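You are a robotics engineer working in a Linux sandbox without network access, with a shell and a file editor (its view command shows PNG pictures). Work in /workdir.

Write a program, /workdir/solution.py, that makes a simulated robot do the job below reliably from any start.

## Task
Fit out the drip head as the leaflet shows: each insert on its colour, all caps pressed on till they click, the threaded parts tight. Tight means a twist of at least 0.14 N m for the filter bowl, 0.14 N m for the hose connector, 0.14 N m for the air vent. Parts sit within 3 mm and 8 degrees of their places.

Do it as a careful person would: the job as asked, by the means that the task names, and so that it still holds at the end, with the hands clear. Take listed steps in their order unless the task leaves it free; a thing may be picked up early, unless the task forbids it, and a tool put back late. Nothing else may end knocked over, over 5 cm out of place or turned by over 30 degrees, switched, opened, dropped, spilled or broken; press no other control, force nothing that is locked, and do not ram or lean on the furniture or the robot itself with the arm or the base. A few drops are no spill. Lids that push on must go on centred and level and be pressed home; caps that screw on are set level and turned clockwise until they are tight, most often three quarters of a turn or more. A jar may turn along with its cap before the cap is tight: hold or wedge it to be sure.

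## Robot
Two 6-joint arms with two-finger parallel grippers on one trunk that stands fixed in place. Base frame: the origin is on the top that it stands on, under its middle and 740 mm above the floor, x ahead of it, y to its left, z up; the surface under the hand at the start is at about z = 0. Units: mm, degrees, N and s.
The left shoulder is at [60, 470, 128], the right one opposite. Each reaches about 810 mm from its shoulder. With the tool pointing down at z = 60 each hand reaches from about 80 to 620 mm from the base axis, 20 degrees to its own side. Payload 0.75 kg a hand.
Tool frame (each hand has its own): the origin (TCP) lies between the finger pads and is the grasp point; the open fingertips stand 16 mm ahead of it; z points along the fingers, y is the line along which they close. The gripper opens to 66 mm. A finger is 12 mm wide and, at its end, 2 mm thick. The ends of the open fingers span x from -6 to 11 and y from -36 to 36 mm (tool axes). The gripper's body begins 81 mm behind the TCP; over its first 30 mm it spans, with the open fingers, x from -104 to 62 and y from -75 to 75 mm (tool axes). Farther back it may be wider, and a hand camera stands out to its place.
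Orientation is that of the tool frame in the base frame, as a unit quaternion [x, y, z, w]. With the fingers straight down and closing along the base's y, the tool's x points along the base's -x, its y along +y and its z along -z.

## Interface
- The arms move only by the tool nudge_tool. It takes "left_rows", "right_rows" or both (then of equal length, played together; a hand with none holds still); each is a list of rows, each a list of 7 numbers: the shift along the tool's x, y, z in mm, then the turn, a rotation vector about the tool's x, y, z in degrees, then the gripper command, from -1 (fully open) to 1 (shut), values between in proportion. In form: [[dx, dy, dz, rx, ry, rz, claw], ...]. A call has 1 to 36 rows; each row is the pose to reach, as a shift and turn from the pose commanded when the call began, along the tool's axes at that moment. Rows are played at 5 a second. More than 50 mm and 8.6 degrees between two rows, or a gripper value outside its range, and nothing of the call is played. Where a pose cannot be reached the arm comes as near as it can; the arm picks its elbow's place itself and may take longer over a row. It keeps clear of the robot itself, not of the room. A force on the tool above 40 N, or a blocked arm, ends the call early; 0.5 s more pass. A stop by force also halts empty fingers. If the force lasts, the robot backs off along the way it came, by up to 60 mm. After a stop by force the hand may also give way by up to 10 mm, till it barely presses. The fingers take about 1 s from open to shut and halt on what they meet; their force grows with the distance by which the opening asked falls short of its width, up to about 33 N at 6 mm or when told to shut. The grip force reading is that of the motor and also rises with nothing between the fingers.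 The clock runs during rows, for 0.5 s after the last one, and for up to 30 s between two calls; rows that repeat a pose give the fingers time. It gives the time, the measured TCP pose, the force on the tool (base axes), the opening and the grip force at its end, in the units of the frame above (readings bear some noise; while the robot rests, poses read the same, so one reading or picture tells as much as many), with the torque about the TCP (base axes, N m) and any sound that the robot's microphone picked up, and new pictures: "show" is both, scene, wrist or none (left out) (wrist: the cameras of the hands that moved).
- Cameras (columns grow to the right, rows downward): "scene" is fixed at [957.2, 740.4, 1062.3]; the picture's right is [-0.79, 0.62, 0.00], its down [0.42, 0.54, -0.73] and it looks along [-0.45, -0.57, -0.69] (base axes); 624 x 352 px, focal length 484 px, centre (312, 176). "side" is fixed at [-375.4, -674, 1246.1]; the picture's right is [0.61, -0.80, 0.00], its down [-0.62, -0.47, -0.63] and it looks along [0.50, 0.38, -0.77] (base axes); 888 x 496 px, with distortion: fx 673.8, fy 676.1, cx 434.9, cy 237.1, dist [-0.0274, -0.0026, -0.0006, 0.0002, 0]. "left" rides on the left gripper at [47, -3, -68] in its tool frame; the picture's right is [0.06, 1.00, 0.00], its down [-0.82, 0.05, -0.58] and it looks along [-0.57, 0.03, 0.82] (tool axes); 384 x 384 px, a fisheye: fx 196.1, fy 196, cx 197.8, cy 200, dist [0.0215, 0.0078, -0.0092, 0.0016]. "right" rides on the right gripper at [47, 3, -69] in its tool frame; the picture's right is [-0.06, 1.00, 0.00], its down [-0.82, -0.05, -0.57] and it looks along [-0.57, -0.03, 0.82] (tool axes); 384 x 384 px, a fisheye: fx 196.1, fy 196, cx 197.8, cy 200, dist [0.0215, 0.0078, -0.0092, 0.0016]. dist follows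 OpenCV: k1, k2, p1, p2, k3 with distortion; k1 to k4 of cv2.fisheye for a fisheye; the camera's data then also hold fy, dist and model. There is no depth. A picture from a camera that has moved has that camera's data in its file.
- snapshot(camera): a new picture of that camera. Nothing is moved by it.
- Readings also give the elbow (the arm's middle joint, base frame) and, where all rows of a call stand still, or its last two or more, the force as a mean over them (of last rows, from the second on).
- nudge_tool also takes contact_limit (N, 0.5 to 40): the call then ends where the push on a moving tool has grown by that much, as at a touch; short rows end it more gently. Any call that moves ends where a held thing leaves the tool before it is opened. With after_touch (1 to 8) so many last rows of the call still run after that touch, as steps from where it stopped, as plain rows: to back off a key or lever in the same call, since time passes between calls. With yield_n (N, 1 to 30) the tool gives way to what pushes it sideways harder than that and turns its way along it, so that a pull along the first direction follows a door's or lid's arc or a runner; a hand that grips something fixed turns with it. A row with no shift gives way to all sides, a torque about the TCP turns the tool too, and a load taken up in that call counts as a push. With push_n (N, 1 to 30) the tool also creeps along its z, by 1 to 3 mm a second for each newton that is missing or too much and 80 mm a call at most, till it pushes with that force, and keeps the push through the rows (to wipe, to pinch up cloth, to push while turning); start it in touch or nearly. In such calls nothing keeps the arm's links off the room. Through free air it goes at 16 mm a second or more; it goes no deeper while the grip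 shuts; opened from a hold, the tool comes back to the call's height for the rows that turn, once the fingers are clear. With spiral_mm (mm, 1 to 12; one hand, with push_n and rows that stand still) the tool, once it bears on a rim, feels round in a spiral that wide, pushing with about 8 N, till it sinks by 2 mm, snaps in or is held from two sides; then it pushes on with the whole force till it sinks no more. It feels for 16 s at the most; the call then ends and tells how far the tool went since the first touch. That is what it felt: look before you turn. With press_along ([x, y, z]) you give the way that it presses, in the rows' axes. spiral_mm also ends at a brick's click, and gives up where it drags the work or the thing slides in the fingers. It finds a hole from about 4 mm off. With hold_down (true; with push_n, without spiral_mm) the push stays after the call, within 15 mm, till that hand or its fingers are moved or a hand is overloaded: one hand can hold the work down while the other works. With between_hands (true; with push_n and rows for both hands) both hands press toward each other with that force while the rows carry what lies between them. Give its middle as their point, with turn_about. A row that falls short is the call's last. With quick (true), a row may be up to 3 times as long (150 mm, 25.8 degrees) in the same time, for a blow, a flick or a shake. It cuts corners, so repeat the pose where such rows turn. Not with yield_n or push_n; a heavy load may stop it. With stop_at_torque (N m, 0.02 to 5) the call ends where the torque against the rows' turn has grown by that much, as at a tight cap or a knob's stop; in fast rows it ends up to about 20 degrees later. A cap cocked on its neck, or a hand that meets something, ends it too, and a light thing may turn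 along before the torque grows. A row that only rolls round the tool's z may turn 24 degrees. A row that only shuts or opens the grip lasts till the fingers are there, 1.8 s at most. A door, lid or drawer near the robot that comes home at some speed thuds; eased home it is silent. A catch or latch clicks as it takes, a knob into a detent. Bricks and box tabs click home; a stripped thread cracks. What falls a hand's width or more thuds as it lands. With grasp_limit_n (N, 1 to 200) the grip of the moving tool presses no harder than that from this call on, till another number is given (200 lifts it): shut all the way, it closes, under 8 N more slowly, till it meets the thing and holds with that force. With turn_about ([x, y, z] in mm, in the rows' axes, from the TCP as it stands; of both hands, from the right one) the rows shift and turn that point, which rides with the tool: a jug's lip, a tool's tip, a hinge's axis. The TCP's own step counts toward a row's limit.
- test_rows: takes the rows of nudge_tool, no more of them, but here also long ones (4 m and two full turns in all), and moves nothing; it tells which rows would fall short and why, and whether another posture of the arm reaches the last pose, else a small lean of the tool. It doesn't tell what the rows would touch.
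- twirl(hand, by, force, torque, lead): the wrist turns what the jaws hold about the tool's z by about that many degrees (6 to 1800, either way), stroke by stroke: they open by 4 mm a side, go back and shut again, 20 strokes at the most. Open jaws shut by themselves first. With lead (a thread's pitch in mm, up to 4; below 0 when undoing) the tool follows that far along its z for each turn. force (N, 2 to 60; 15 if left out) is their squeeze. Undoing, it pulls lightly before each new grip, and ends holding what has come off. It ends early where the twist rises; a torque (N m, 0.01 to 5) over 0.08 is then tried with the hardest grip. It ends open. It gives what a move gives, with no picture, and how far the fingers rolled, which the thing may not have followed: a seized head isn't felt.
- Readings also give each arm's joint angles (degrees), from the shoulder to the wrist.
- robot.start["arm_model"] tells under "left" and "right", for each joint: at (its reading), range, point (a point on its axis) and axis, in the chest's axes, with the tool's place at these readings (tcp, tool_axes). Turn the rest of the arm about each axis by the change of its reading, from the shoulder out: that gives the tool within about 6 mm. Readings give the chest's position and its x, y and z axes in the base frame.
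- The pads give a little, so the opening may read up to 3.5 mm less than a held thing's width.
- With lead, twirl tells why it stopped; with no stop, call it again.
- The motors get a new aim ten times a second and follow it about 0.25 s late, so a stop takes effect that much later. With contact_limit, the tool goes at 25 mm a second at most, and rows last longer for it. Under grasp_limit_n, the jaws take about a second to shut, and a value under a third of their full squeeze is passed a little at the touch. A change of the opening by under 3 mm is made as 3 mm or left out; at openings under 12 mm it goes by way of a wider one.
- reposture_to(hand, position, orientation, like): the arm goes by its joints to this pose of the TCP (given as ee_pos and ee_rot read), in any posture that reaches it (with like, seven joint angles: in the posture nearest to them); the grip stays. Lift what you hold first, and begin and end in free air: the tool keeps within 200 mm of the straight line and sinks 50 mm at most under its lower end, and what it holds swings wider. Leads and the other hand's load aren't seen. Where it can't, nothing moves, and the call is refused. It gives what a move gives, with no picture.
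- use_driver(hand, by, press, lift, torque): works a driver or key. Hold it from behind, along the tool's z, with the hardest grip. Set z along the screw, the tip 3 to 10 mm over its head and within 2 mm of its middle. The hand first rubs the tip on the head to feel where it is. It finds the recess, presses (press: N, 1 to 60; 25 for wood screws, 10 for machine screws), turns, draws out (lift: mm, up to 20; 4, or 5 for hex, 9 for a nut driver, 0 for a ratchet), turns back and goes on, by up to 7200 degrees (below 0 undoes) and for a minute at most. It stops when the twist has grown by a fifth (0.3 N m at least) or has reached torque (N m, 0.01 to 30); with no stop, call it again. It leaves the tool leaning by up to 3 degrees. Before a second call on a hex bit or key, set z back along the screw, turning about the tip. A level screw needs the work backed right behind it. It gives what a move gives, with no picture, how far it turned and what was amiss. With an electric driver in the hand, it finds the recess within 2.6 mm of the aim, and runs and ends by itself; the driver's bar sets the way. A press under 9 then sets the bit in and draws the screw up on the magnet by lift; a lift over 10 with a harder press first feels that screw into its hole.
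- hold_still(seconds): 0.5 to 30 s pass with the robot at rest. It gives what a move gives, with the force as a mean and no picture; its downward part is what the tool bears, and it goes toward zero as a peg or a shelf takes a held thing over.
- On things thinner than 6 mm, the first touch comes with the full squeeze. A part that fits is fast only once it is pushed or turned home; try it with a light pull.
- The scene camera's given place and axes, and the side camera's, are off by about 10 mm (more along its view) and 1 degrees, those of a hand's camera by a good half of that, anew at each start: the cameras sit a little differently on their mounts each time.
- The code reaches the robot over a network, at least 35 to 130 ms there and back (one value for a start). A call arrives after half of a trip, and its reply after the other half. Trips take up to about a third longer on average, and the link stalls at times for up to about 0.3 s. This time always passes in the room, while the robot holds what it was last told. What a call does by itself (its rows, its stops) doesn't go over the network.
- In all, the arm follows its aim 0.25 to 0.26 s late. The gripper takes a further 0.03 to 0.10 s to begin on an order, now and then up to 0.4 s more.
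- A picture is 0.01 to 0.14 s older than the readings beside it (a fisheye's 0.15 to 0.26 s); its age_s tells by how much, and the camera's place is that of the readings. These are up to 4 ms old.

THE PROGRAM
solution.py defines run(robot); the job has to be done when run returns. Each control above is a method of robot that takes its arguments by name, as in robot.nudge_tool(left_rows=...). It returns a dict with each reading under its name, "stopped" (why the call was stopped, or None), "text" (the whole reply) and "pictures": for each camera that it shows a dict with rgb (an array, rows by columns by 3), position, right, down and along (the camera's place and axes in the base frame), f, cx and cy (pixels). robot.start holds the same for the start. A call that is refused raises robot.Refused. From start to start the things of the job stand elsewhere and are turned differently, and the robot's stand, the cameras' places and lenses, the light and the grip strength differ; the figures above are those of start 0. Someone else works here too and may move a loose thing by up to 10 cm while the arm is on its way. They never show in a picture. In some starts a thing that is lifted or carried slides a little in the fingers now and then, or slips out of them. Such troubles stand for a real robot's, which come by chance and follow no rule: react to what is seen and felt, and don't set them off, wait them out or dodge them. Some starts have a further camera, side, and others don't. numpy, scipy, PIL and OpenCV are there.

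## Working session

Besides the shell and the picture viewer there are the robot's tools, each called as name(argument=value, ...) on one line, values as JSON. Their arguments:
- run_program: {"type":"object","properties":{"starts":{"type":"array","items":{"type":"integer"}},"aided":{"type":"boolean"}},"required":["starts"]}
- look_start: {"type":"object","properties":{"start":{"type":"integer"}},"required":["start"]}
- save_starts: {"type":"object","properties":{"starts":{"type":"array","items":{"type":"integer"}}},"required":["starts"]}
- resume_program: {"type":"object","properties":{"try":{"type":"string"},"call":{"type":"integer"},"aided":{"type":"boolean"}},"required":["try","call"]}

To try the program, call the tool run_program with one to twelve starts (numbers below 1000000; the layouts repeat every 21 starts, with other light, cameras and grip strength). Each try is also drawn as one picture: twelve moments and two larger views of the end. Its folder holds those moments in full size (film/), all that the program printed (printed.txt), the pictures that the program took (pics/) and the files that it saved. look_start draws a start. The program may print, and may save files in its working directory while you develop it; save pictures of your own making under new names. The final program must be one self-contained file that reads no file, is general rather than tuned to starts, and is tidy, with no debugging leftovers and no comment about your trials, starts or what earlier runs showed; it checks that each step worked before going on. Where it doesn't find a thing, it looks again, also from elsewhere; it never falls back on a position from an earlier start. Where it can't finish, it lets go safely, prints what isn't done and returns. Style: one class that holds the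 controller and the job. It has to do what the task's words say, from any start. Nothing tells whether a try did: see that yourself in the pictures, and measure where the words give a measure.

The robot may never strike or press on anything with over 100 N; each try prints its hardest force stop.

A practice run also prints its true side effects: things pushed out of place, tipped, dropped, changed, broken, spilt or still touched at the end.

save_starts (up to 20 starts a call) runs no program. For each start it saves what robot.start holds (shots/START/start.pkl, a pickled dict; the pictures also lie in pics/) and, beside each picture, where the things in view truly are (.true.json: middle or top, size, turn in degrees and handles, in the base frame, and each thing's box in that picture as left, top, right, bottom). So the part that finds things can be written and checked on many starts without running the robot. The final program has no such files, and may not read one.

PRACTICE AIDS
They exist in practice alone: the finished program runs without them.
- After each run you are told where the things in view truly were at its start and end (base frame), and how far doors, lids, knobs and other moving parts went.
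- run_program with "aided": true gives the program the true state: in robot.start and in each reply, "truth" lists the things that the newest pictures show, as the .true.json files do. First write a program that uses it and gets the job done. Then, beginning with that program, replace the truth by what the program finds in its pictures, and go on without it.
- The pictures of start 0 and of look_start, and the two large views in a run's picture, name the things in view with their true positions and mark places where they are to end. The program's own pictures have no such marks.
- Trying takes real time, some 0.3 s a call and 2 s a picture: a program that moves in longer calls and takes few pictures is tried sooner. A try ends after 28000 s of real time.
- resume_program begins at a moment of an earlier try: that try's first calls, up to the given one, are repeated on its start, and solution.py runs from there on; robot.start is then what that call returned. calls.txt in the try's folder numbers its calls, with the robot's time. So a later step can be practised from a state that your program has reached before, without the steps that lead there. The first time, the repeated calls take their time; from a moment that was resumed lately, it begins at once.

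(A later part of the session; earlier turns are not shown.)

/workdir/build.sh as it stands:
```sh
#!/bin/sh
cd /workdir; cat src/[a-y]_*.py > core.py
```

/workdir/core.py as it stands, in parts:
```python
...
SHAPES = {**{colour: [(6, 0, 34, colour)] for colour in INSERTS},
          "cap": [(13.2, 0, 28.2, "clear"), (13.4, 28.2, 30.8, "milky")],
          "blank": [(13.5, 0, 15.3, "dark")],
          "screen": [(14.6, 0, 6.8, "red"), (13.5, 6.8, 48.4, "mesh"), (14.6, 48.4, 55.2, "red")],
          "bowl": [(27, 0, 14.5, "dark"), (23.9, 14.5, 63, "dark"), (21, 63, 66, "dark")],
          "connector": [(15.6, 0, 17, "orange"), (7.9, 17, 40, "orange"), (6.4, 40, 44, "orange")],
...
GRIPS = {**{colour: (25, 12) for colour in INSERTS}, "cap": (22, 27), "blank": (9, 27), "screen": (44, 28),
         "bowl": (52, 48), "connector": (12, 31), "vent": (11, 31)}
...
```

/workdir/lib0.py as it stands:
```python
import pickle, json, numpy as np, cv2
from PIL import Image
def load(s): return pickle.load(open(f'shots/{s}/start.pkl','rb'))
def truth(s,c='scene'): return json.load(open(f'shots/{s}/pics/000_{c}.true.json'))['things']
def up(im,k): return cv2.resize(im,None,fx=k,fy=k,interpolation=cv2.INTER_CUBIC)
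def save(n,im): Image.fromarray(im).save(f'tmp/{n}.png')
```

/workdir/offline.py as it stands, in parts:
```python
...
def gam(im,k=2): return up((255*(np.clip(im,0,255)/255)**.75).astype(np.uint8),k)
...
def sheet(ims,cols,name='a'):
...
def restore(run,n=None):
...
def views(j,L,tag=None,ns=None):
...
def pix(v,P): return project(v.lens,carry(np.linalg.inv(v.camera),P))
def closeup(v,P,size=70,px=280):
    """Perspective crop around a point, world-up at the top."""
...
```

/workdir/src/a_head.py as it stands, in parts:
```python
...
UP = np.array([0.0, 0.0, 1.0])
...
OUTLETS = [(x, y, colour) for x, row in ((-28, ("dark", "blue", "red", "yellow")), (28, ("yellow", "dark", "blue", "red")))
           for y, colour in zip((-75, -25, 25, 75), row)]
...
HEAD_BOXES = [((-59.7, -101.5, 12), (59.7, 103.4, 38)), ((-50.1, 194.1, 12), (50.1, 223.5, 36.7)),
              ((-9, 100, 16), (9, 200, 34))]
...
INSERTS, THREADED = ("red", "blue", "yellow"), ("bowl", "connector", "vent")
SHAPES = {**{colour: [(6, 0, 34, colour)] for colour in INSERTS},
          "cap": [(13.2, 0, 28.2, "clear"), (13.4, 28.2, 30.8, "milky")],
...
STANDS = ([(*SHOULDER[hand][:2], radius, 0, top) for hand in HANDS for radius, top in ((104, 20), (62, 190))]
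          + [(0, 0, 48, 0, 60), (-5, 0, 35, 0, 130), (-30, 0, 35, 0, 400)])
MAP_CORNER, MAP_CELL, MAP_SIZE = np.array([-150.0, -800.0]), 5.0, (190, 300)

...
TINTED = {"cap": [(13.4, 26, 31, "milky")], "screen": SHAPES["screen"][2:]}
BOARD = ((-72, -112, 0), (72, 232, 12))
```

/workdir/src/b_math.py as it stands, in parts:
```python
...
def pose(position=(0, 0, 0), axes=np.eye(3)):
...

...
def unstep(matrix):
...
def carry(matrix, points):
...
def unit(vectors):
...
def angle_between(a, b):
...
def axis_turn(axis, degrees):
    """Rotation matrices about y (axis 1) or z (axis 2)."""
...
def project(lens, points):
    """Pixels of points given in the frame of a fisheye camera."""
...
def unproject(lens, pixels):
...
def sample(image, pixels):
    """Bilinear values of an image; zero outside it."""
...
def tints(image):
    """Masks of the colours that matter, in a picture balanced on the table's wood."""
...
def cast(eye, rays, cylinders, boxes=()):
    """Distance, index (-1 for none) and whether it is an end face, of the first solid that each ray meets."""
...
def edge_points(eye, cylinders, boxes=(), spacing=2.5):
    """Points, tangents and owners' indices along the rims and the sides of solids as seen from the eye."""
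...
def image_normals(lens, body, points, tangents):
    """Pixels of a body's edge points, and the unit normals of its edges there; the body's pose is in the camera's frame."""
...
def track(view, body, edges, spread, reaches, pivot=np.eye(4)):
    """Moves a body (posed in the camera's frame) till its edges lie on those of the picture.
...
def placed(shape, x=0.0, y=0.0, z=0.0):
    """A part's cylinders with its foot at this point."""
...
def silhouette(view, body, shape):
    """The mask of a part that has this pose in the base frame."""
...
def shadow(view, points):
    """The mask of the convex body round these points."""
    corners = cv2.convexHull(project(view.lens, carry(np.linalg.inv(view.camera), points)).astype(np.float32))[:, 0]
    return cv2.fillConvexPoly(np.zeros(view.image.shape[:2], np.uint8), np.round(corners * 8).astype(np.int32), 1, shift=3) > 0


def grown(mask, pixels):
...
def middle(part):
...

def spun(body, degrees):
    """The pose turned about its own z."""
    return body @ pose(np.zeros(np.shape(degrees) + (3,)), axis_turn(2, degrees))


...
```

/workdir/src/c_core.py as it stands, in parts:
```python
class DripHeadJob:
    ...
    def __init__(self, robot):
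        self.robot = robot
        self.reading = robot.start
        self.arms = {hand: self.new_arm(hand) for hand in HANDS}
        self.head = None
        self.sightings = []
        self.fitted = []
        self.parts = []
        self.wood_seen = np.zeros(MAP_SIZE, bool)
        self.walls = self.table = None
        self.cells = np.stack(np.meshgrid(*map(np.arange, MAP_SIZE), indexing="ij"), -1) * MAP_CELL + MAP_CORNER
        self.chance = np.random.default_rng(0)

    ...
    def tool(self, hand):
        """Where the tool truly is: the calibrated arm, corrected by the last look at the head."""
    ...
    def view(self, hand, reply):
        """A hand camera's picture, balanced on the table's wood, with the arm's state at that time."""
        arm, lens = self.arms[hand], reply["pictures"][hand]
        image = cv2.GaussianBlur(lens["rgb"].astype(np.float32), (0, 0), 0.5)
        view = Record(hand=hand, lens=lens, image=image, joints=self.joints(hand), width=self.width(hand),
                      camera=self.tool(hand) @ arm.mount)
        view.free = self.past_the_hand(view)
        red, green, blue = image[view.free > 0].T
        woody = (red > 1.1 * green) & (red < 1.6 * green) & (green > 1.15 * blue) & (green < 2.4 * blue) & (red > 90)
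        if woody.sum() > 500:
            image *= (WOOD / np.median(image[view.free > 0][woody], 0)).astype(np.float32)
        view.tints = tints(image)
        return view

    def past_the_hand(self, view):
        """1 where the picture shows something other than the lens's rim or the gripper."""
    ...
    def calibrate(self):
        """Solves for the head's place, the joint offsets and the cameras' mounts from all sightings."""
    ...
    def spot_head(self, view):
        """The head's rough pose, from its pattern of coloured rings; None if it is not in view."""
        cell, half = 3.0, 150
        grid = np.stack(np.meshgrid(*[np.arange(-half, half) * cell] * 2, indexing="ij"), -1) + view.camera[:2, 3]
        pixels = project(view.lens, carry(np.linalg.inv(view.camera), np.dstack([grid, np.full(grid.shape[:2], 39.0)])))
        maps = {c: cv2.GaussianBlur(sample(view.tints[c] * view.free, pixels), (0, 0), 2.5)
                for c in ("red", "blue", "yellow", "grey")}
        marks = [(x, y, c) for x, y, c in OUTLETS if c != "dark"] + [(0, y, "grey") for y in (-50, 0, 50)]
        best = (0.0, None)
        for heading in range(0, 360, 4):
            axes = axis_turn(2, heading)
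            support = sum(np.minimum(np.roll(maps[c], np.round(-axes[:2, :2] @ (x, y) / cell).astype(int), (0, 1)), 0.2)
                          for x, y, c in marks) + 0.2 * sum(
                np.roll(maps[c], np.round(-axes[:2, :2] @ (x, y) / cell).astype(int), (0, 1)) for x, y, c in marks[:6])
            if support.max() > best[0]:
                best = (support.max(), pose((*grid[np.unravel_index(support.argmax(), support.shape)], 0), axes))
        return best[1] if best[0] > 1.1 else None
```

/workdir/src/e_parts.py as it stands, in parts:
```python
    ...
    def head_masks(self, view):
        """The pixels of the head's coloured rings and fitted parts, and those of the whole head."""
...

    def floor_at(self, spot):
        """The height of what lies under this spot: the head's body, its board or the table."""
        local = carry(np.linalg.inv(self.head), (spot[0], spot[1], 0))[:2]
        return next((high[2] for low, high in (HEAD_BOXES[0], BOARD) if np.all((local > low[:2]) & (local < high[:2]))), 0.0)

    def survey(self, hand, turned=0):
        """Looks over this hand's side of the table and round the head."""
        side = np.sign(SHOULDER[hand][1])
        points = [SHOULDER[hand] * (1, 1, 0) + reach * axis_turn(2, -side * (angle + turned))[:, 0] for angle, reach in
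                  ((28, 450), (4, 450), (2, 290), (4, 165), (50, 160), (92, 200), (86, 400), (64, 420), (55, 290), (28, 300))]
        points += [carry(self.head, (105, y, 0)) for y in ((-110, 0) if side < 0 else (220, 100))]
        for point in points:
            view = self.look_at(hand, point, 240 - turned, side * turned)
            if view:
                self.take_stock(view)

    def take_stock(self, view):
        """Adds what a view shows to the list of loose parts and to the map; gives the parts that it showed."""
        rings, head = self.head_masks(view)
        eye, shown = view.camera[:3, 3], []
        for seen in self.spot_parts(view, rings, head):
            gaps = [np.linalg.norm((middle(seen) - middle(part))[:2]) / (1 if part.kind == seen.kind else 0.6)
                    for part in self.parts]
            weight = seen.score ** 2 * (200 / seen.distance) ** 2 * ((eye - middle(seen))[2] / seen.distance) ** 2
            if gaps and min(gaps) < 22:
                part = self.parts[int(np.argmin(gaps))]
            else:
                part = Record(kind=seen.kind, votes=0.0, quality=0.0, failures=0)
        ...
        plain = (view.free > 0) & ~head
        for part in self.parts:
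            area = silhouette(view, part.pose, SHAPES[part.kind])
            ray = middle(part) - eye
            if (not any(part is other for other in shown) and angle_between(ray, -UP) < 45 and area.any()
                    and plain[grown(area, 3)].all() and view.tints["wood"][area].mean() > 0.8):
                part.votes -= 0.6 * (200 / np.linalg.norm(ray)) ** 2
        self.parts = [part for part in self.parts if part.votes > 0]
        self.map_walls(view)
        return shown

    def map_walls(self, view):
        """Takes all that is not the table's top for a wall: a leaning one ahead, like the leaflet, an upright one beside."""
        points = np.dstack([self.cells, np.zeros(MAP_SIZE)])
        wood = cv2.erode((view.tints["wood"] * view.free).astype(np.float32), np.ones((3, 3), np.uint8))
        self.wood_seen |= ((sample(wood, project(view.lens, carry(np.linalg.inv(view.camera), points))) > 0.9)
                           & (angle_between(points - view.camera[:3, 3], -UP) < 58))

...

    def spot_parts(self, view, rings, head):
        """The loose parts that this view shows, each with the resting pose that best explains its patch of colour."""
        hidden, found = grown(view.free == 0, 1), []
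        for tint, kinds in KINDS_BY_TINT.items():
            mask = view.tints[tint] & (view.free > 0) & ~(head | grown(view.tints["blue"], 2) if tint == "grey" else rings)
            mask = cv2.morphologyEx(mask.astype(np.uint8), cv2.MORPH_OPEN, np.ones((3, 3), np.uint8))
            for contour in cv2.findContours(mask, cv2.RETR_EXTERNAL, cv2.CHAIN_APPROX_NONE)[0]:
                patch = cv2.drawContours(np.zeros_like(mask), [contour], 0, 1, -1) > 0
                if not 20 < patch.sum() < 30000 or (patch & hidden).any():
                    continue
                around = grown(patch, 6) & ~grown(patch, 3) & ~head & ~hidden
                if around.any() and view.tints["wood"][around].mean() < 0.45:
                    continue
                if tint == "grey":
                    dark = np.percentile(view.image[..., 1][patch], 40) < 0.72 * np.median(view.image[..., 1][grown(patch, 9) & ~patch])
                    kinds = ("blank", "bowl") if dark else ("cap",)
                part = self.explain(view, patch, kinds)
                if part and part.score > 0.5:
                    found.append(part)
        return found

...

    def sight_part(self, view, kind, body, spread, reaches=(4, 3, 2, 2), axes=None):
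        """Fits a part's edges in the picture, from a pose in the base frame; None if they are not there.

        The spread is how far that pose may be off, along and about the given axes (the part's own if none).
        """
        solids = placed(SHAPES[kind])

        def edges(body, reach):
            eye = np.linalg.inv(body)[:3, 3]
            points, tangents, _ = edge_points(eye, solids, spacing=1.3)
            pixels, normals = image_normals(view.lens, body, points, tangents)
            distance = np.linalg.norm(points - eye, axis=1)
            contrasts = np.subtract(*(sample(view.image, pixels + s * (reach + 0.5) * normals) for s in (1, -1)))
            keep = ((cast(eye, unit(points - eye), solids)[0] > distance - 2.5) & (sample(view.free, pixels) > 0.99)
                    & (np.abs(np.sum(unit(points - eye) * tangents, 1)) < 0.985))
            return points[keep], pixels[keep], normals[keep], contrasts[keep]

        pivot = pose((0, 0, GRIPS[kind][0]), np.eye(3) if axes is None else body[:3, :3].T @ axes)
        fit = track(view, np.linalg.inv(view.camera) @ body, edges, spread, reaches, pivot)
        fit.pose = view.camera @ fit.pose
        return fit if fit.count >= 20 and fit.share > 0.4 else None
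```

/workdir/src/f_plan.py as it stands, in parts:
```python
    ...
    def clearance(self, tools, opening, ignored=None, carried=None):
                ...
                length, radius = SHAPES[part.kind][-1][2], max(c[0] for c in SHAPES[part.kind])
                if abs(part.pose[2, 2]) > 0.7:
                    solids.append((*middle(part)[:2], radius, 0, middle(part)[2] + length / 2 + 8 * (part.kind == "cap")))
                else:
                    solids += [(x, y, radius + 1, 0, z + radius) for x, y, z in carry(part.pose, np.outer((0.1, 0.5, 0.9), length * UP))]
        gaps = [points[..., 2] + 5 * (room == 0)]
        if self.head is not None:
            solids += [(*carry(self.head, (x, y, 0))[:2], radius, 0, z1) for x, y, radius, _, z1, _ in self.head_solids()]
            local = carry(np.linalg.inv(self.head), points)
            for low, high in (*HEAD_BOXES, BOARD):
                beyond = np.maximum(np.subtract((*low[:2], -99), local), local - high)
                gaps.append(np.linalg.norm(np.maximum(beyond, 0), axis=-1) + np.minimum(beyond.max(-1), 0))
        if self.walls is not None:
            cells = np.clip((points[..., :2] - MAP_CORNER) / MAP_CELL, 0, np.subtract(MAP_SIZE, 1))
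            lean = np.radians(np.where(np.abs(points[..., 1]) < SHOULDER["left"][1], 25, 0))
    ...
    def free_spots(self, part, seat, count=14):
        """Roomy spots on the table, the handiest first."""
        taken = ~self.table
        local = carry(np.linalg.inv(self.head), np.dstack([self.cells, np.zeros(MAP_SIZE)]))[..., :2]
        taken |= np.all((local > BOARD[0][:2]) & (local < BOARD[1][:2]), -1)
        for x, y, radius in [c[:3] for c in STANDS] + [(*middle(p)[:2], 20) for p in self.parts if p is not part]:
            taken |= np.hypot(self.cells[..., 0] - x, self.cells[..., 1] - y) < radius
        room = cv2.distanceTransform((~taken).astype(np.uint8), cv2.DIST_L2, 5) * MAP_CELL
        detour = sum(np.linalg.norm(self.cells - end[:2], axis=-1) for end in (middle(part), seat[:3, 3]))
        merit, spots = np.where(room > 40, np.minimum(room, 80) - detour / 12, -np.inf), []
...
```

```bash
cd /workdir && python - <<'E'
p='src/e_parts.py'; s=open(p).read()
a=s.index('    def sight_part')
s=s[:a]+'''    def sight_part(self, view, kind, body, spread, reaches, axes=np.eye(3)):
        """Fits a part's outline in the picture, from a pose in the base frame; None if it is not there.

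        The spread is how far that pose may be off, along and about the given axes.
        """
        solids = placed(SHAPES[kind])
        colours = np.array([c[5] for c in solids] + ["none"])

        def edges(body, reach):
            eye = np.linalg.inv(body)[:3, 3]
            points, tangents, _ = edge_points(eye, solids, spacing=1.3)
            pixels, normals = image_normals(view.lens, body, points, tangents)
            sides = [cast(eye, unproject(view.lens, pixels + s * normals) @ body[:3, :3], solids) for s in (0.3, -0.3)]
            contrasts = np.subtract(*(sample(view.image, pixels + s * (reach + 0.5) * normals) for s in (1, -1)))
            keep = ((colours[sides[0][1]] != colours[sides[1][1]]) & (sample(view.beyond_hand, pixels) > 0.99)
                    & (np.abs(np.sum(unit(points - eye) * tangents, 1)) < 0.985))
            return points[keep], pixels[keep], normals[keep], contrasts[keep]

        pivot = pose((0, 0, GRIPS[kind][0]), body[:3, :3].T @ axes)
        fit = track(view, np.linalg.inv(view.camera) @ body, edges, spread, reaches, pivot)
        fit.pose = view.camera @ fit.pose
        return fit if fit.count >= 15 and fit.share > 0.4 else None
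'''
open(p,'w').write(s)
p='src/c_core.py'; s=open(p).read()
s=s.replace('''        view.free = self.past_the_hand(view)
''','''        view.free = view.beyond_hand = self.past_the_hand(view)
        if arm.held:
            view.free = view.free * ~grown(silhouette(view, self.tool(hand) @ arm.hold, SHAPES[arm.held.kind]), 6)
''')
open(p,'w').write(s)
E
./build.sh; cat > t27.py <<'E'
from shapefit import *
R={}
def test(j,v,maxd=175):
    for p in j.spot_parts(v,*j.head_masks(v)):
        if p.distance>maxd or p.pose[2,2]<.7: continue
        f=j.sight_part(v,p.kind,p.pose,(4,4,6,.01,.01,.01),(8,6,4,3,2,2)); g=j.sight_part(v,p.kind,p.pose,(4,4,1,.01,.01,.01),(8,6,4,3,2,2))
        R.setdefault(p.kind,[]).append((f.pose[2,3]-j.floor_at(middle(p)),f.share,f.count,g.share if g else 0) if f else (np.nan,0,0,g.share if g else 0))
for run in ('008_start13','008_start23','008_start9','008_start1','005_start1','005_start8'):
    j,L=restore(run); j.calibrate()
    for tag in ('hover','down','cap','blank','vent','connector','screen','bowl'):
        for v in views(j,L,tag): test(j,v)
for k,x in R.items(): x=np.array(x); print(k,'z',x[:,0].round(1),'\n   share',x[:,1],'\n   tight',x[:,3])
E
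python t27.py
```

```text
cap z [-2.2 -2.7 -3.1 -1.8 -0.4 -1.  -3.1 -0.5 -2.5 -0.2 -2.5 -1.6 -3.7 -3.1 -0.9  0.5  nan -1.5 -0.6 -1.8 -2.3 -0.7 -0.3  1.6  nan -1.1 -2.  -1.6 -0.1  0.7  1.9 -0.4  2.4] 
   share [0.85 0.74 0.61 0.6  0.68 0.75 0.62 0.46 0.49 0.6  0.54 0.92 0.59 0.57 0.73 0.59 0.   0.63 0.78 0.72 0.64 0.65 0.74 0.72 0.   0.57 0.49 0.87 0.7  0.58 0.6  0.77 0.71] 
   tight [0.71 0.74 0.46 0.6  0.68 0.78 0.6  0.54 0.48 0.59 0.53 0.83 0.5  0.52 0.74 0.57 0.   0.65 0.78 0.68 0.61 0.65 0.71 0.72 0.41 0.56 0.48 0.87 0.67 0.58 0.63 0.84 0.68]
blank z [ 0.7 -1.9 -2.3  0.1 -0.7 -0.9 -0.1 -1.6 -1.7  0.6 -0.8 -1.4 -1.5 -1.2 -0.1  0.2] 
   share [0.78 0.89 0.89 0.85 0.83 0.9  0.91 0.81 0.9  0.95 0.8  0.89 0.92 0.94 0.8  0.69] 
   tight [0.83 0.74 0.85 0.85 0.79 0.88 0.89 0.76 0.84 0.91 0.83 0.86 0.82 0.88 0.85 0.66]
vent z [-0.3 -1.2  1.8 -0.2 -1.9 -2.  -2.4 -2.1 -2.6 -1.4 -0.   0.4 -0.6 -0.3 -0.8 -0.8] 
   share [0.76 0.79 0.63 0.89 0.59 0.6  0.79 0.66 0.62 0.7  0.63 0.89 0.68 0.71 0.7  0.74] 
   tight [0.76 0.73 0.6  0.88 0.63 0.48 0.69 0.61 0.56 0.57 0.59 0.81 0.72 0.69 0.68 0.77]
bowl z [-2.1 -1.8 -1.4 -0.2 -2.2 -1.6 -1.6 -0.5  0.5 -0.5 -2.5 -0.9 -2.2 -0. ] 
   share [0.94 0.87 0.8  0.83 0.91 0.75 0.75 0.88 0.76 0.7  0.9  0.79 0.78 0.78] 
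   tight [0.9  0.83 0.8  0.83 0.92 0.77 0.77 0.89 0.78 0.69 0.9  0.79 0.79 0.78]
red z [-4.3 -5.6 -4.7 -5.  -5.8 -5.2 -5.6 -6.5 -2.5 -5.3] 
   share [0.86 0.91 0.85 0.89 0.87 0.61 0.75 0.69 0.83 0.95] 
   tight [0.77 0.71 0.82 0.78 0.69 0.61 0.66 0.69 0.82 0.75]
connector z [-3.  -0.6 -0.4 -1.7 -1.7  1.7  2.   0.1  0.4 -0.4  0.8  1. ] 
   share [0.71 0.88 0.65 0.74 0.73 0.65 0.76 0.64 0.89 0.65 0.75 0.64] 
   tight [0.59 0.91 0.62 0.64 0.72 0.71 0.65 0.68 0.89 0.61 0.7  0.59]
screen z [-1.  -1.3 -1.2 -1.5  0.7  1.2  1.4 -0.7 -0.  -0.9 -1.2] 
   share [0.78 0.83 0.72 0.63 0.74 0.76 0.72 0.9  0.73 0.72 0.75] 
   tight [0.78 0.73 0.71 0.58 0.72 0.75 0.71 0.9  0.74 0.73 0.79]
yellow z [-6.3 -4.3 -5.6 -4.  -3.8 -8.1 -0.9 -2.8] 
   share [0.67 0.69 0.68 0.89 0.75 0.6  0.8  0.81] 
   tight [0.42 0.43 0.   0.8  0.61 0.42 0.73 0.75]
blue z [-5.8 -4.5 -4.7 -5.5 -4.9 -4.3 -2.3 -3.8 -1.7] 
   share [0.76 0.82 0.92 0.89 0.9  0.84 0.83 0.78 0.75] 
   tight [0.66 0.64 0.67 0.74 0.7  0.66 0.83 0.78 0.79]
```

```bash
cd /workdir && sed -i 's/{colour: \[(6, 0, 34, colour)\] for colour in INSERTS}/{colour: [(5.8, 0.5, 33.4, colour)] for colour in INSERTS}/' src/a_head.py && ./build.sh && python t27.py | grep -A2 -E '^(red|yellow|blue)'; cat > t28.py <<'E'
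from offline import *
ims=[]
for run,P in (('007_start11',None),('007_start19',None),('007_start15',None),('007_start0',None)):
    j,L=restore(run)
    for t in L[0][2]['truth']:
        if t['foot_top_z'][0]>5 and 'insert' in t['name'] or t['foot_top_z'][0]>5:
            P=np.array(t['centre']); V=[v for v in views(j,L) if sample(v.free,pix(v,P))>.99]; V.sort(key=lambda v:np.linalg.norm(v.camera[:3,3]-P))
            print(run,t); ims+=[closeup(v,P,110,330)[0] for v in V[:2]]
sheet(ims[:20],4)
E
python t28.py
```

```text
red z [-0.4 -2.  -0.6 -0.9 -2.6 -3.9 -2.  -2.8  0.2 -1.4 -1.3] 
   share [0.87 0.9  0.86 0.94 0.77 0.69 0.73 0.7  0.95 0.93 0.93] 
   tight [0.88 0.87 0.88 0.87 0.73 0.61 0.71 0.52 0.9  0.93 0.83]
--
yellow z [-3.1 -2.8  nan -0.8 -0.8 -3.7  1.4  0. ] 
   share [0.57 0.61 0.   0.84 0.7  0.6  0.7  0.79] 
   tight [0.67 0.64 0.   0.83 0.73 0.62 0.74 0.8 ]
blue z [-1.8 -1.2 -1.2 -1.7 -1.  -0.5  0.2  0.3  1.4] 
   share [0.78 0.86 0.93 0.83 0.95 0.84 0.87 0.82 0.78] 
   tight [0.72 0.84 0.9  0.89 0.95 0.83 0.89 0.82 0.78]
007_start11 {'name': 'red flow insert', 'centre': [261.0, -137.0, 29.0], 'size': [12.0, 12.0, 34.0], 'yaw': 108.0, 'tilt': 0, 'foot_top_z': [12.0, 46.0]}
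007_start11 {'name': 'yellow flow insert', 'centre': [280.0, -282.0, 27.0], 'size': [12.0, 12.0, 34.0], 'yaw': -159.0, 'tilt': 0, 'foot_top_z': [10.0, 44.0]}
007_start19 {'name': 'blue flow insert', 'centre': [257.0, -270.0, 27.0], 'size': [12.0, 12.0, 34.0], 'yaw': -94.0, 'tilt': 0, 'foot_top_z': [10.0, 44.0]}
007_start15 {'name': 'blue flow insert', 'centre': [214.0, -163.0, 29.0], 'size': [12.0, 12.0, 34.0], 'yaw': -175.0, 'tilt': 0, 'foot_top_z': [12.0, 46.0]}
007_start0 {'name': 'red flow insert', 'centre': [263.0, -17.0, 29.0], 'size': [12.0, 12.0, 34.0], 'yaw': 163.0, 'tilt': 0, 'foot_top_z': [12.0, 46.0]}
```

View /workdir/tmp/a.png

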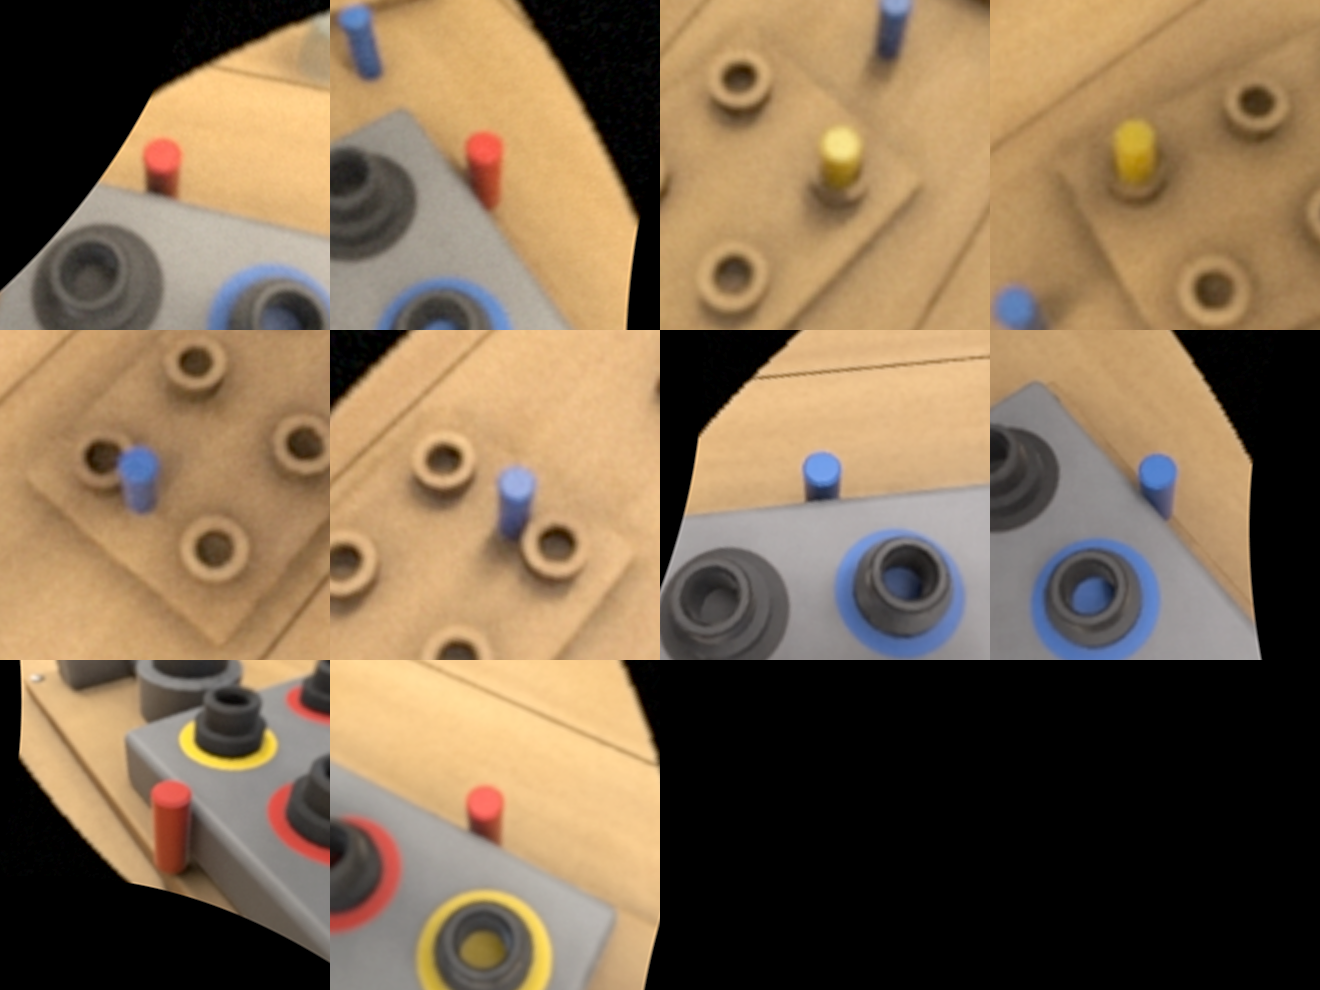

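```bash
cd /workdir && cat > t29.py <<'E'
from offline import *
ims=[]
for run,P in (('008_start13',(250,-380)),('007_start19',(257,-310)),('008_start9',(260,-300)),('008_start23',(280,-350))):
    j,L=restore(run); P=np.array([*P,10.]); V=[v for v in views(j,L,'survey') if sample(v.free,pix(v,P))>.99]; V.sort(key=lambda v:np.linalg.norm(v.camera[:3,3]-P))
    for v in V[:3]:
        g=np.arange(-120,120,.5); G=P+np.stack(np.meshgrid(g,g,[0],indexing='ij'),-1)[:,:,0]
        im=gam(cv2.remap(v.lens['rgb'],pix(v,G).astype(np.float32),None,cv2.INTER_CUBIC),1)
        for t in range(0,480,40): im[t,::8]=255; im[::8,t]=255
        ims.append(im)
sheet(ims,3)
E
python t29.py
```

```text
(no output)
```

View /workdir/tmp/a.png

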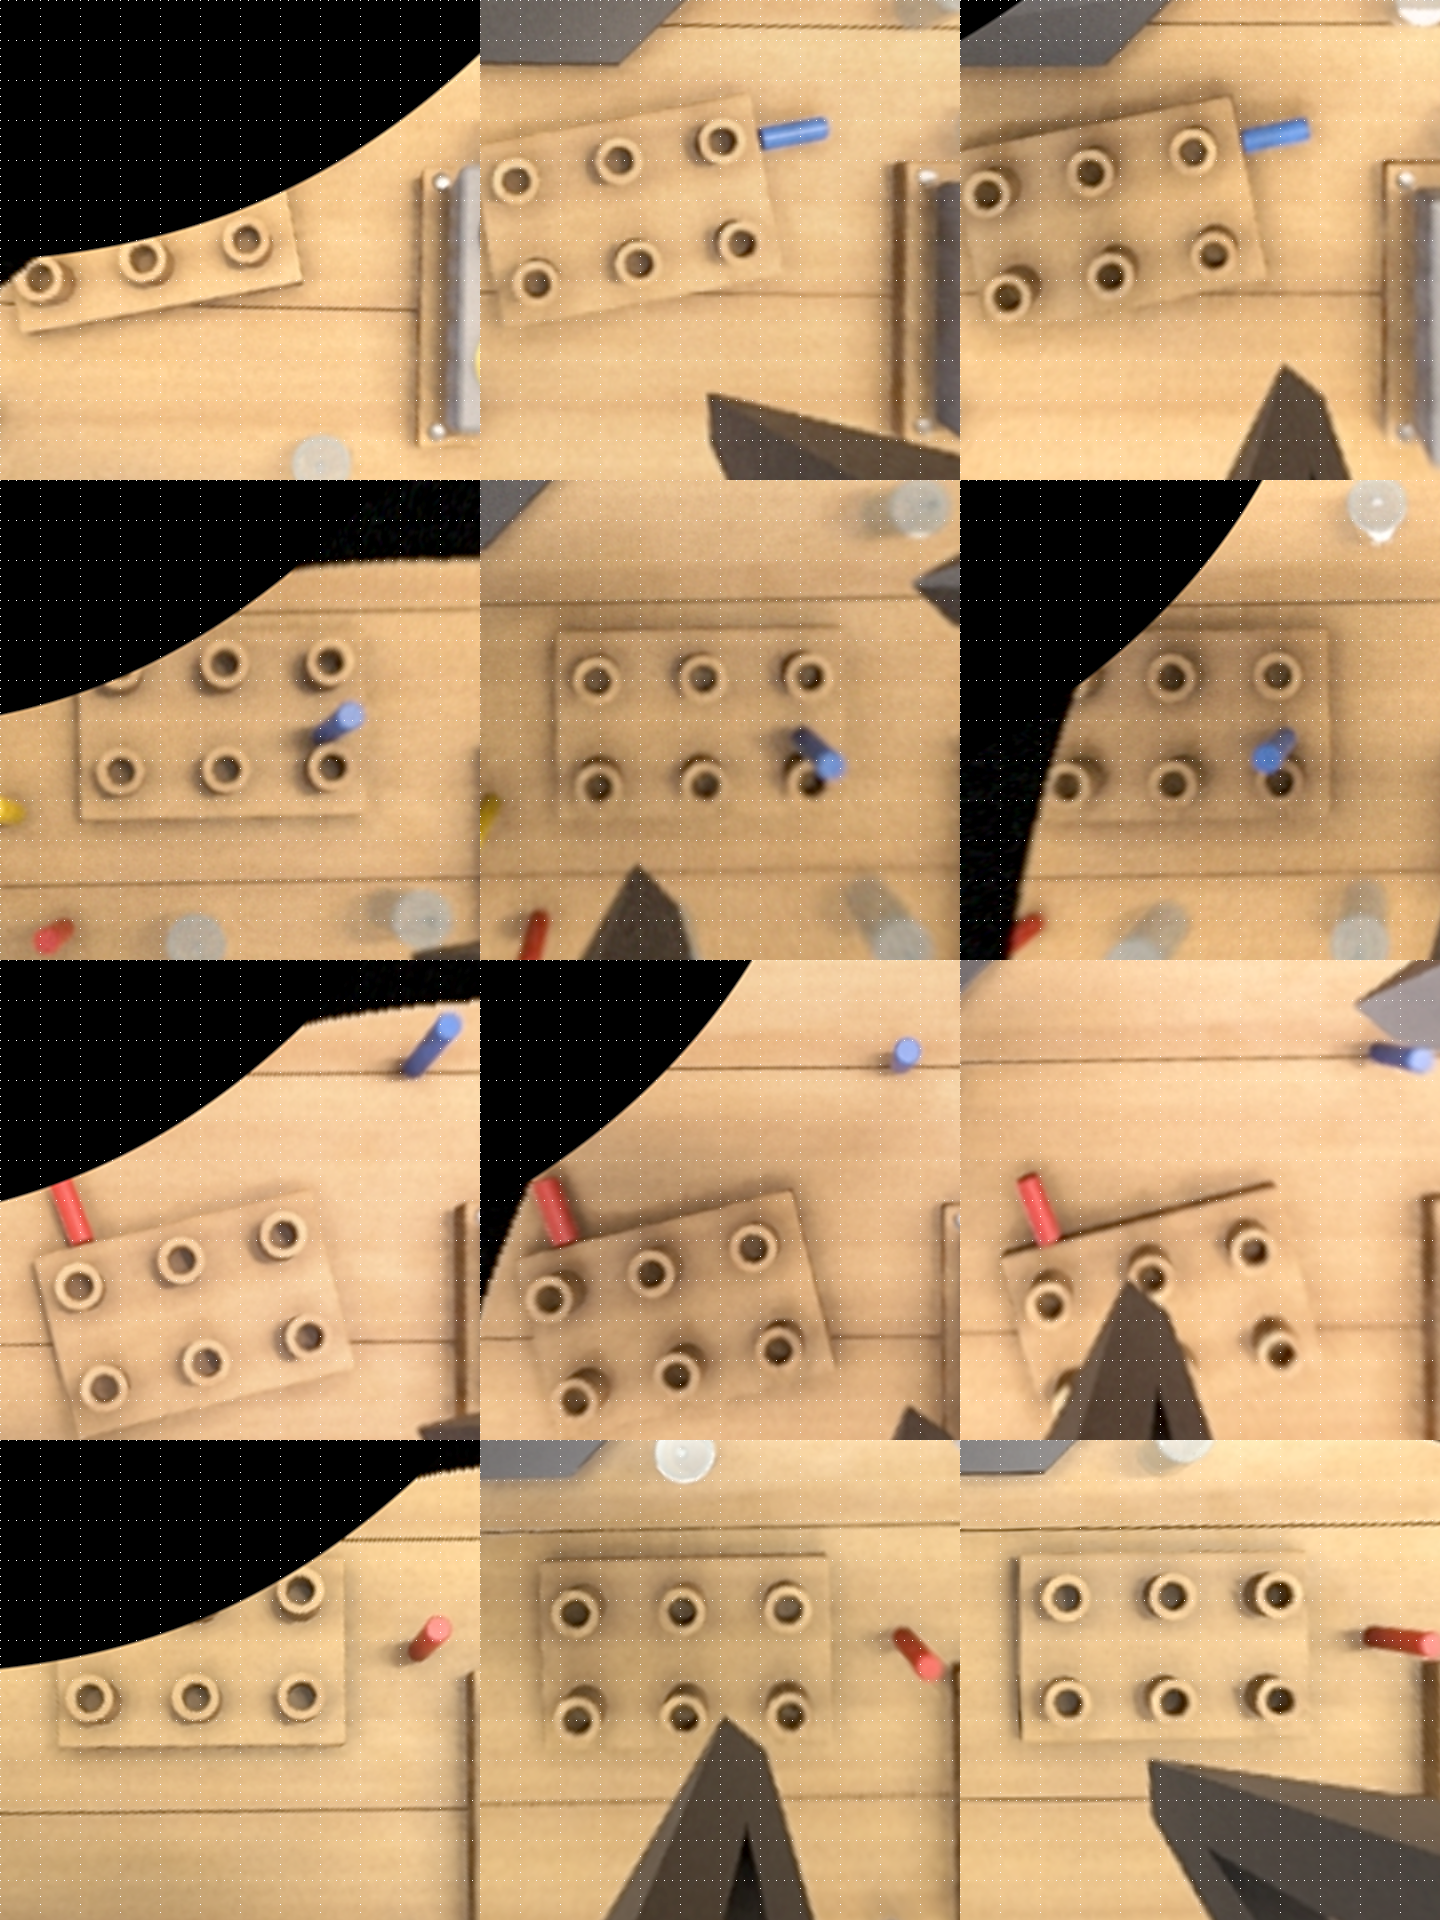

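```bash
cd /workdir && python - <<'E'
p='src/a_head.py'; s=open(p).read()
s=s.replace('''BOARD = ((-72, -112, 0), (72, 232, 12))''','''BOARD = ((-72, -112, 0), (72, 232, 12))

# The wooden rack that stands loose on the table, in its own frame.
RACK_PLATE = ((-71, -47, 0), (71, 47, 10))
RACK_COLLARS = [(x, y, 11, 10, 23) for x in (-50, 0, 50) for y in (-25, 25)]''')
open(p,'w').write(s)
p='src/b_math.py'; s=open(p).read()
s=s.replace('''def spun(''','''def pixels_of(view, points):
    return project(view.lens, carry(np.linalg.inv(view.camera), points))


def level_grid(view, height, cell, half):
    """A square grid of points at this height under the camera."""
    grid = np.stack(np.meshgrid(*[np.arange(-half, half) * cell] * 2, [0], indexing="ij"), -1)[:, :, 0]
    return grid + (*view.camera[:2, 3], height)


def best_placement(grid, marks, headings):
    """The support for, and the pose on the table of, the pattern whose marks (x, y, map) gather most from their maps."""
    cell, best = grid[1, 0, 0] - grid[0, 0, 0], (-np.inf, None)
    for heading in headings:
        axes = axis_turn(2, heading)
        support = sum(np.roll(values, np.round(-axes[:2, :2] @ (x, y) / cell).astype(int), (0, 1)) for x, y, values in marks)
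        if support.max() > best[0]:
            best = (support.max(), pose(grid[np.unravel_index(support.argmax(), support.shape)] * (1, 1, 0), axes))
    return best


def box_gap(frame, box, points):
    """How far the points are from a box that stands on the table; negative within it."""
    local = carry(np.linalg.inv(frame), points)
    beyond = np.maximum(np.subtract((*box[0][:2], -999), local), local - box[1])
    return np.linalg.norm(np.maximum(beyond, 0), axis=-1) + np.minimum(beyond.max(-1), 0)


def spun(''')
s=s.replace("cv2.convexHull(project(view.lens, carry(np.linalg.inv(view.camera), points)).astype","cv2.convexHull(pixels_of(view, points).astype")
open(p,'w').write(s)

p='src/c_core.py'; s=open(p).read()
a=s.index('        cell, half = 3.0, 150')
s=s[:a]+'''        grid = level_grid(view, 39, 3.0, 150)
        maps = {c: cv2.GaussianBlur(sample(view.tints[c] * view.free, pixels_of(view, grid)), (0, 0), 2.5)
                for c in (*INSERTS, "grey")}
        marks = ([(x, y, np.minimum(maps[c], 0.2) + 0.2 * maps[c]) for x, y, c in OUTLETS if c in INSERTS]
                 + [(0, y, np.minimum(maps["grey"], 0.2)) for y in (-50, 0, 50)])
        support, head = best_placement(grid, marks, range(0, 360, 4))
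        return head if support > 1.1 else None
'''
s=s.replace("self.walls = self.table = None","self.walls = self.table = self.rack = None")
s=s.replace('''np.stack(np.meshgrid(*map(np.arange, MAP_SIZE), indexing="ij"), -1) * MAP_CELL + MAP_CORNER''','''np.stack(np.meshgrid(*map(np.arange, (*MAP_SIZE, 1)), indexing="ij"), -1)[:, :, 0] * MAP_CELL + MAP_CORNER''')
open(p,'w').write(s)
p='src/a_head.py'; s=open(p).read()
s=s.replace("np.array([-150.0, -800.0])","np.array([-150.0, -800.0, 0.0])")
open(p,'w').write(s)

p='src/e_parts.py'; s=open(p).read()
a=s.index('    def floor_at'); b=s.index('    def survey')
s=s[:a]+'''    def boxes(self):
        """The flat-topped things on the table, each with the frame in which it is given."""
        return ([(self.head, box) for box in (*HEAD_BOXES, BOARD) if self.head is not None]
                + [(self.rack, RACK_PLATE)] * (self.rack is not None))

    def floor_at(self, spot):
        """The height of what lies under this spot."""
        return max([0.0] + [box[1][2] for frame, box in self.boxes() if box_gap(frame, box, (*spot[:2], 0)) < 0])

    def spot_rack(self, view):
        """Notes the rack's pose if the view shows its pattern of dark holes in wooden collars."""
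        grid = level_grid(view, 22, 2.0, 120)
        pixels = pixels_of(view, grid)
        light = cv2.GaussianBlur(np.log(sample(view.image[..., 1], pixels) + 20), (0, 0), 0.6)
        wooden = sample(view.tints["wood"] * view.free, pixels)
        ring = [(round(4.4 * np.cos(a)), round(4.4 * np.sin(a))) for a in np.arange(8) * np.pi / 4]
        holes = np.min([np.roll(light, at, (0, 1)) * np.roll(wooden, at, (0, 1)) for at in ring], 0) - light
        holes = cv2.dilate(np.clip(holes / 0.25, 0, 1), np.ones((2, 2), np.uint8)) + 0.1 * np.clip(holes, 0, 1)
        support, rack = best_placement(grid, [(x, y, holes) for x, y, *_ in RACK_COLLARS], range(0, 180, 2))
        if support > 4.6:
            self.rack = rack

'''+s[b:]
s=s.replace('''        rings, head = self.head_masks(view)
        eye, shown''','''        self.spot_rack(view)
        rings, head = self.head_masks(view)
        eye, shown''')
a=s.index('    def map_walls'); b=s.index('    def spot_parts')
s=s[:a]+'''    def map_table(self, view):
        wood = cv2.erode((view.tints["wood"] * view.free).astype(np.float32), np.ones((3, 3), np.uint8))
        self.wood_seen |= ((sample(wood, pixels_of(view, self.cells)) > 0.9)
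                           & (angle_between(self.cells - view.camera[:3, 3], -UP) < 58))

    def raise_walls(self):
        """Takes all that is not the table's top for a wall: a leaning one ahead, like the leaflet, an upright one beside."""
        cells = self.cells
        table = self.wood_seen | (box_gap(self.head, BOARD, cells) < 10)
        for x, y, radius in ([(*c[:2], c[2] + 35) for c in STANDS]
                             + [(*middle(p)[:2], GRIPS[p.kind][1] / 2 + 10) for p in self.parts if p.votes > 0.3]):
            table |= np.hypot(cells[..., 0] - x, cells[..., 1] - y) < radius
        table = cv2.morphologyEx(table.astype(np.uint8), cv2.MORPH_OPEN, np.ones((7, 7), np.uint8))
        labels = cv2.connectedComponents(table, connectivity=4)[1]
        table = labels == labels[tuple(((self.head[:3, 3] - MAP_CORNER) / MAP_CELL).astype(int)[:2])]
        wall = cv2.morphologyEx((~table & (cells[..., 0] > 60)).astype(np.uint8), cv2.MORPH_OPEN, np.ones((13, 13), np.uint8))
        inside, outside = (cv2.distanceTransform(m, cv2.DIST_L2, 5) * MAP_CELL for m in (wall, 1 - wall))
        self.walls, self.table = outside - inside, table

'''+s[b:]
s=s.replace("self.map_walls(view)","self.map_table(view)")
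open(p,'w').write(s)

p='src/f_plan.py'; s=open(p).read()
a=s.index('            local = carry(np.linalg.inv(self.head), points)'); b=s.index('        if self.walls is not None')
s=s[:a]+'''        if self.rack is not None:
            solids += [(*carry(self.rack, (x, y, 0))[:2], *rest) for x, y, *rest in RACK_COLLARS]
        gaps += [box_gap(frame, box, points) for frame, box in self.boxes()]
'''+s[b:]
s=s.replace("(points[..., :2] - MAP_CORNER)","(points - MAP_CORNER)[..., :2]")
a=s.index('        taken = ~self.table'); b=s.index('        for x, y, radius in [c[:3]')
s=s[:a]+'''        taken = ~self.table | np.any([box_gap(frame, box, self.cells) < 0 for frame, box in self.boxes()], 0)
'''+s[b:]
s=s.replace("self.cells - end[:2]","self.cells - end")
open(p,'w').write(s)
E
./build.sh; cat > t30.py <<'E'
from offline import *
runs=['008_start13','008_start23','008_start9','008_start1']+[f'007_start{s}' for s in (0,6,10,11,15,19,20)]
for run in runs:
    j,L=restore(run); out=[]; t0=time.time(); V=views(j,L,'survey'); t0=time.time()
    for v in V:
        j.rack=None; j.spot_rack(v)
        if j.rack is not None: out.append((v.hand[0],*unstep(j.rack)[[0,1,5]].round().astype(int).tolist()))
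    print(run,round((time.time()-t0)/len(V),3),out)
E
python t30.py; python t17.py 008_start13 007_start11 007_start19
```

```text
008_start13 0.04 [('r', 235, -426, 102), ('r', 238, -426, 102)]
008_start23 0.035 [('r', 264, -367, 92), ('r', 268, -366, 92)]
008_start9 0.043 [('r', 311, -324, 104), ('r', 319, -322, 104), ('r', 316, -322, 104)]
008_start1 0.044 [('r', 247, -323, 88), ('r', 248, -323, 88)]
007_start0 0.041 [('r', 245, -324, 88), ('r', 248, -322, 92), ('r', 249, -323, 88)]
007_start6 0.042 [('r', 250, -320, 92), ('r', 251, -318, 92), ('r', 251, -320, 92)]
007_start10 0.046 [('r', 244, -322, 92), ('r', 251, -320, 92), ('r', 247, -321, 92)]
007_start11 0.032 [('r', 248, -338, 82), ('r', 250, -325, 80)]
007_start15 0.047 [('r', 197, -369, 88), ('r', 197, -369, 92)]
007_start19 0.044 [('r', 256, -320, 92), ('r', 259, -318, 92), ('r', 260, -320, 92)]
007_start20 0.043 [('r', 257, -318, 92), ('r', 260, -319, 88), ('r', 260, -319, 92), ('r', 264, -317, 92)]
008_start13 5 [] [('vent', 186, -140, 20, 0.98), ('yellow', 198, 619, 17, 0.09), ('connector', 268, 199, 22, 1.01)]
007_start11 5 [] [('red', 259, -113, 17, 0.07), ('screen', 248, -132, 28, 0.08), ('vent', 409, 291, 20, 1.19)]
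007_start19 5 ['MISS cap [487.0, 27.0, 21.0]'] [('connector', 432, 86, 22, 0.07), ('vent', 540, 290, 20, 0.8)]
```

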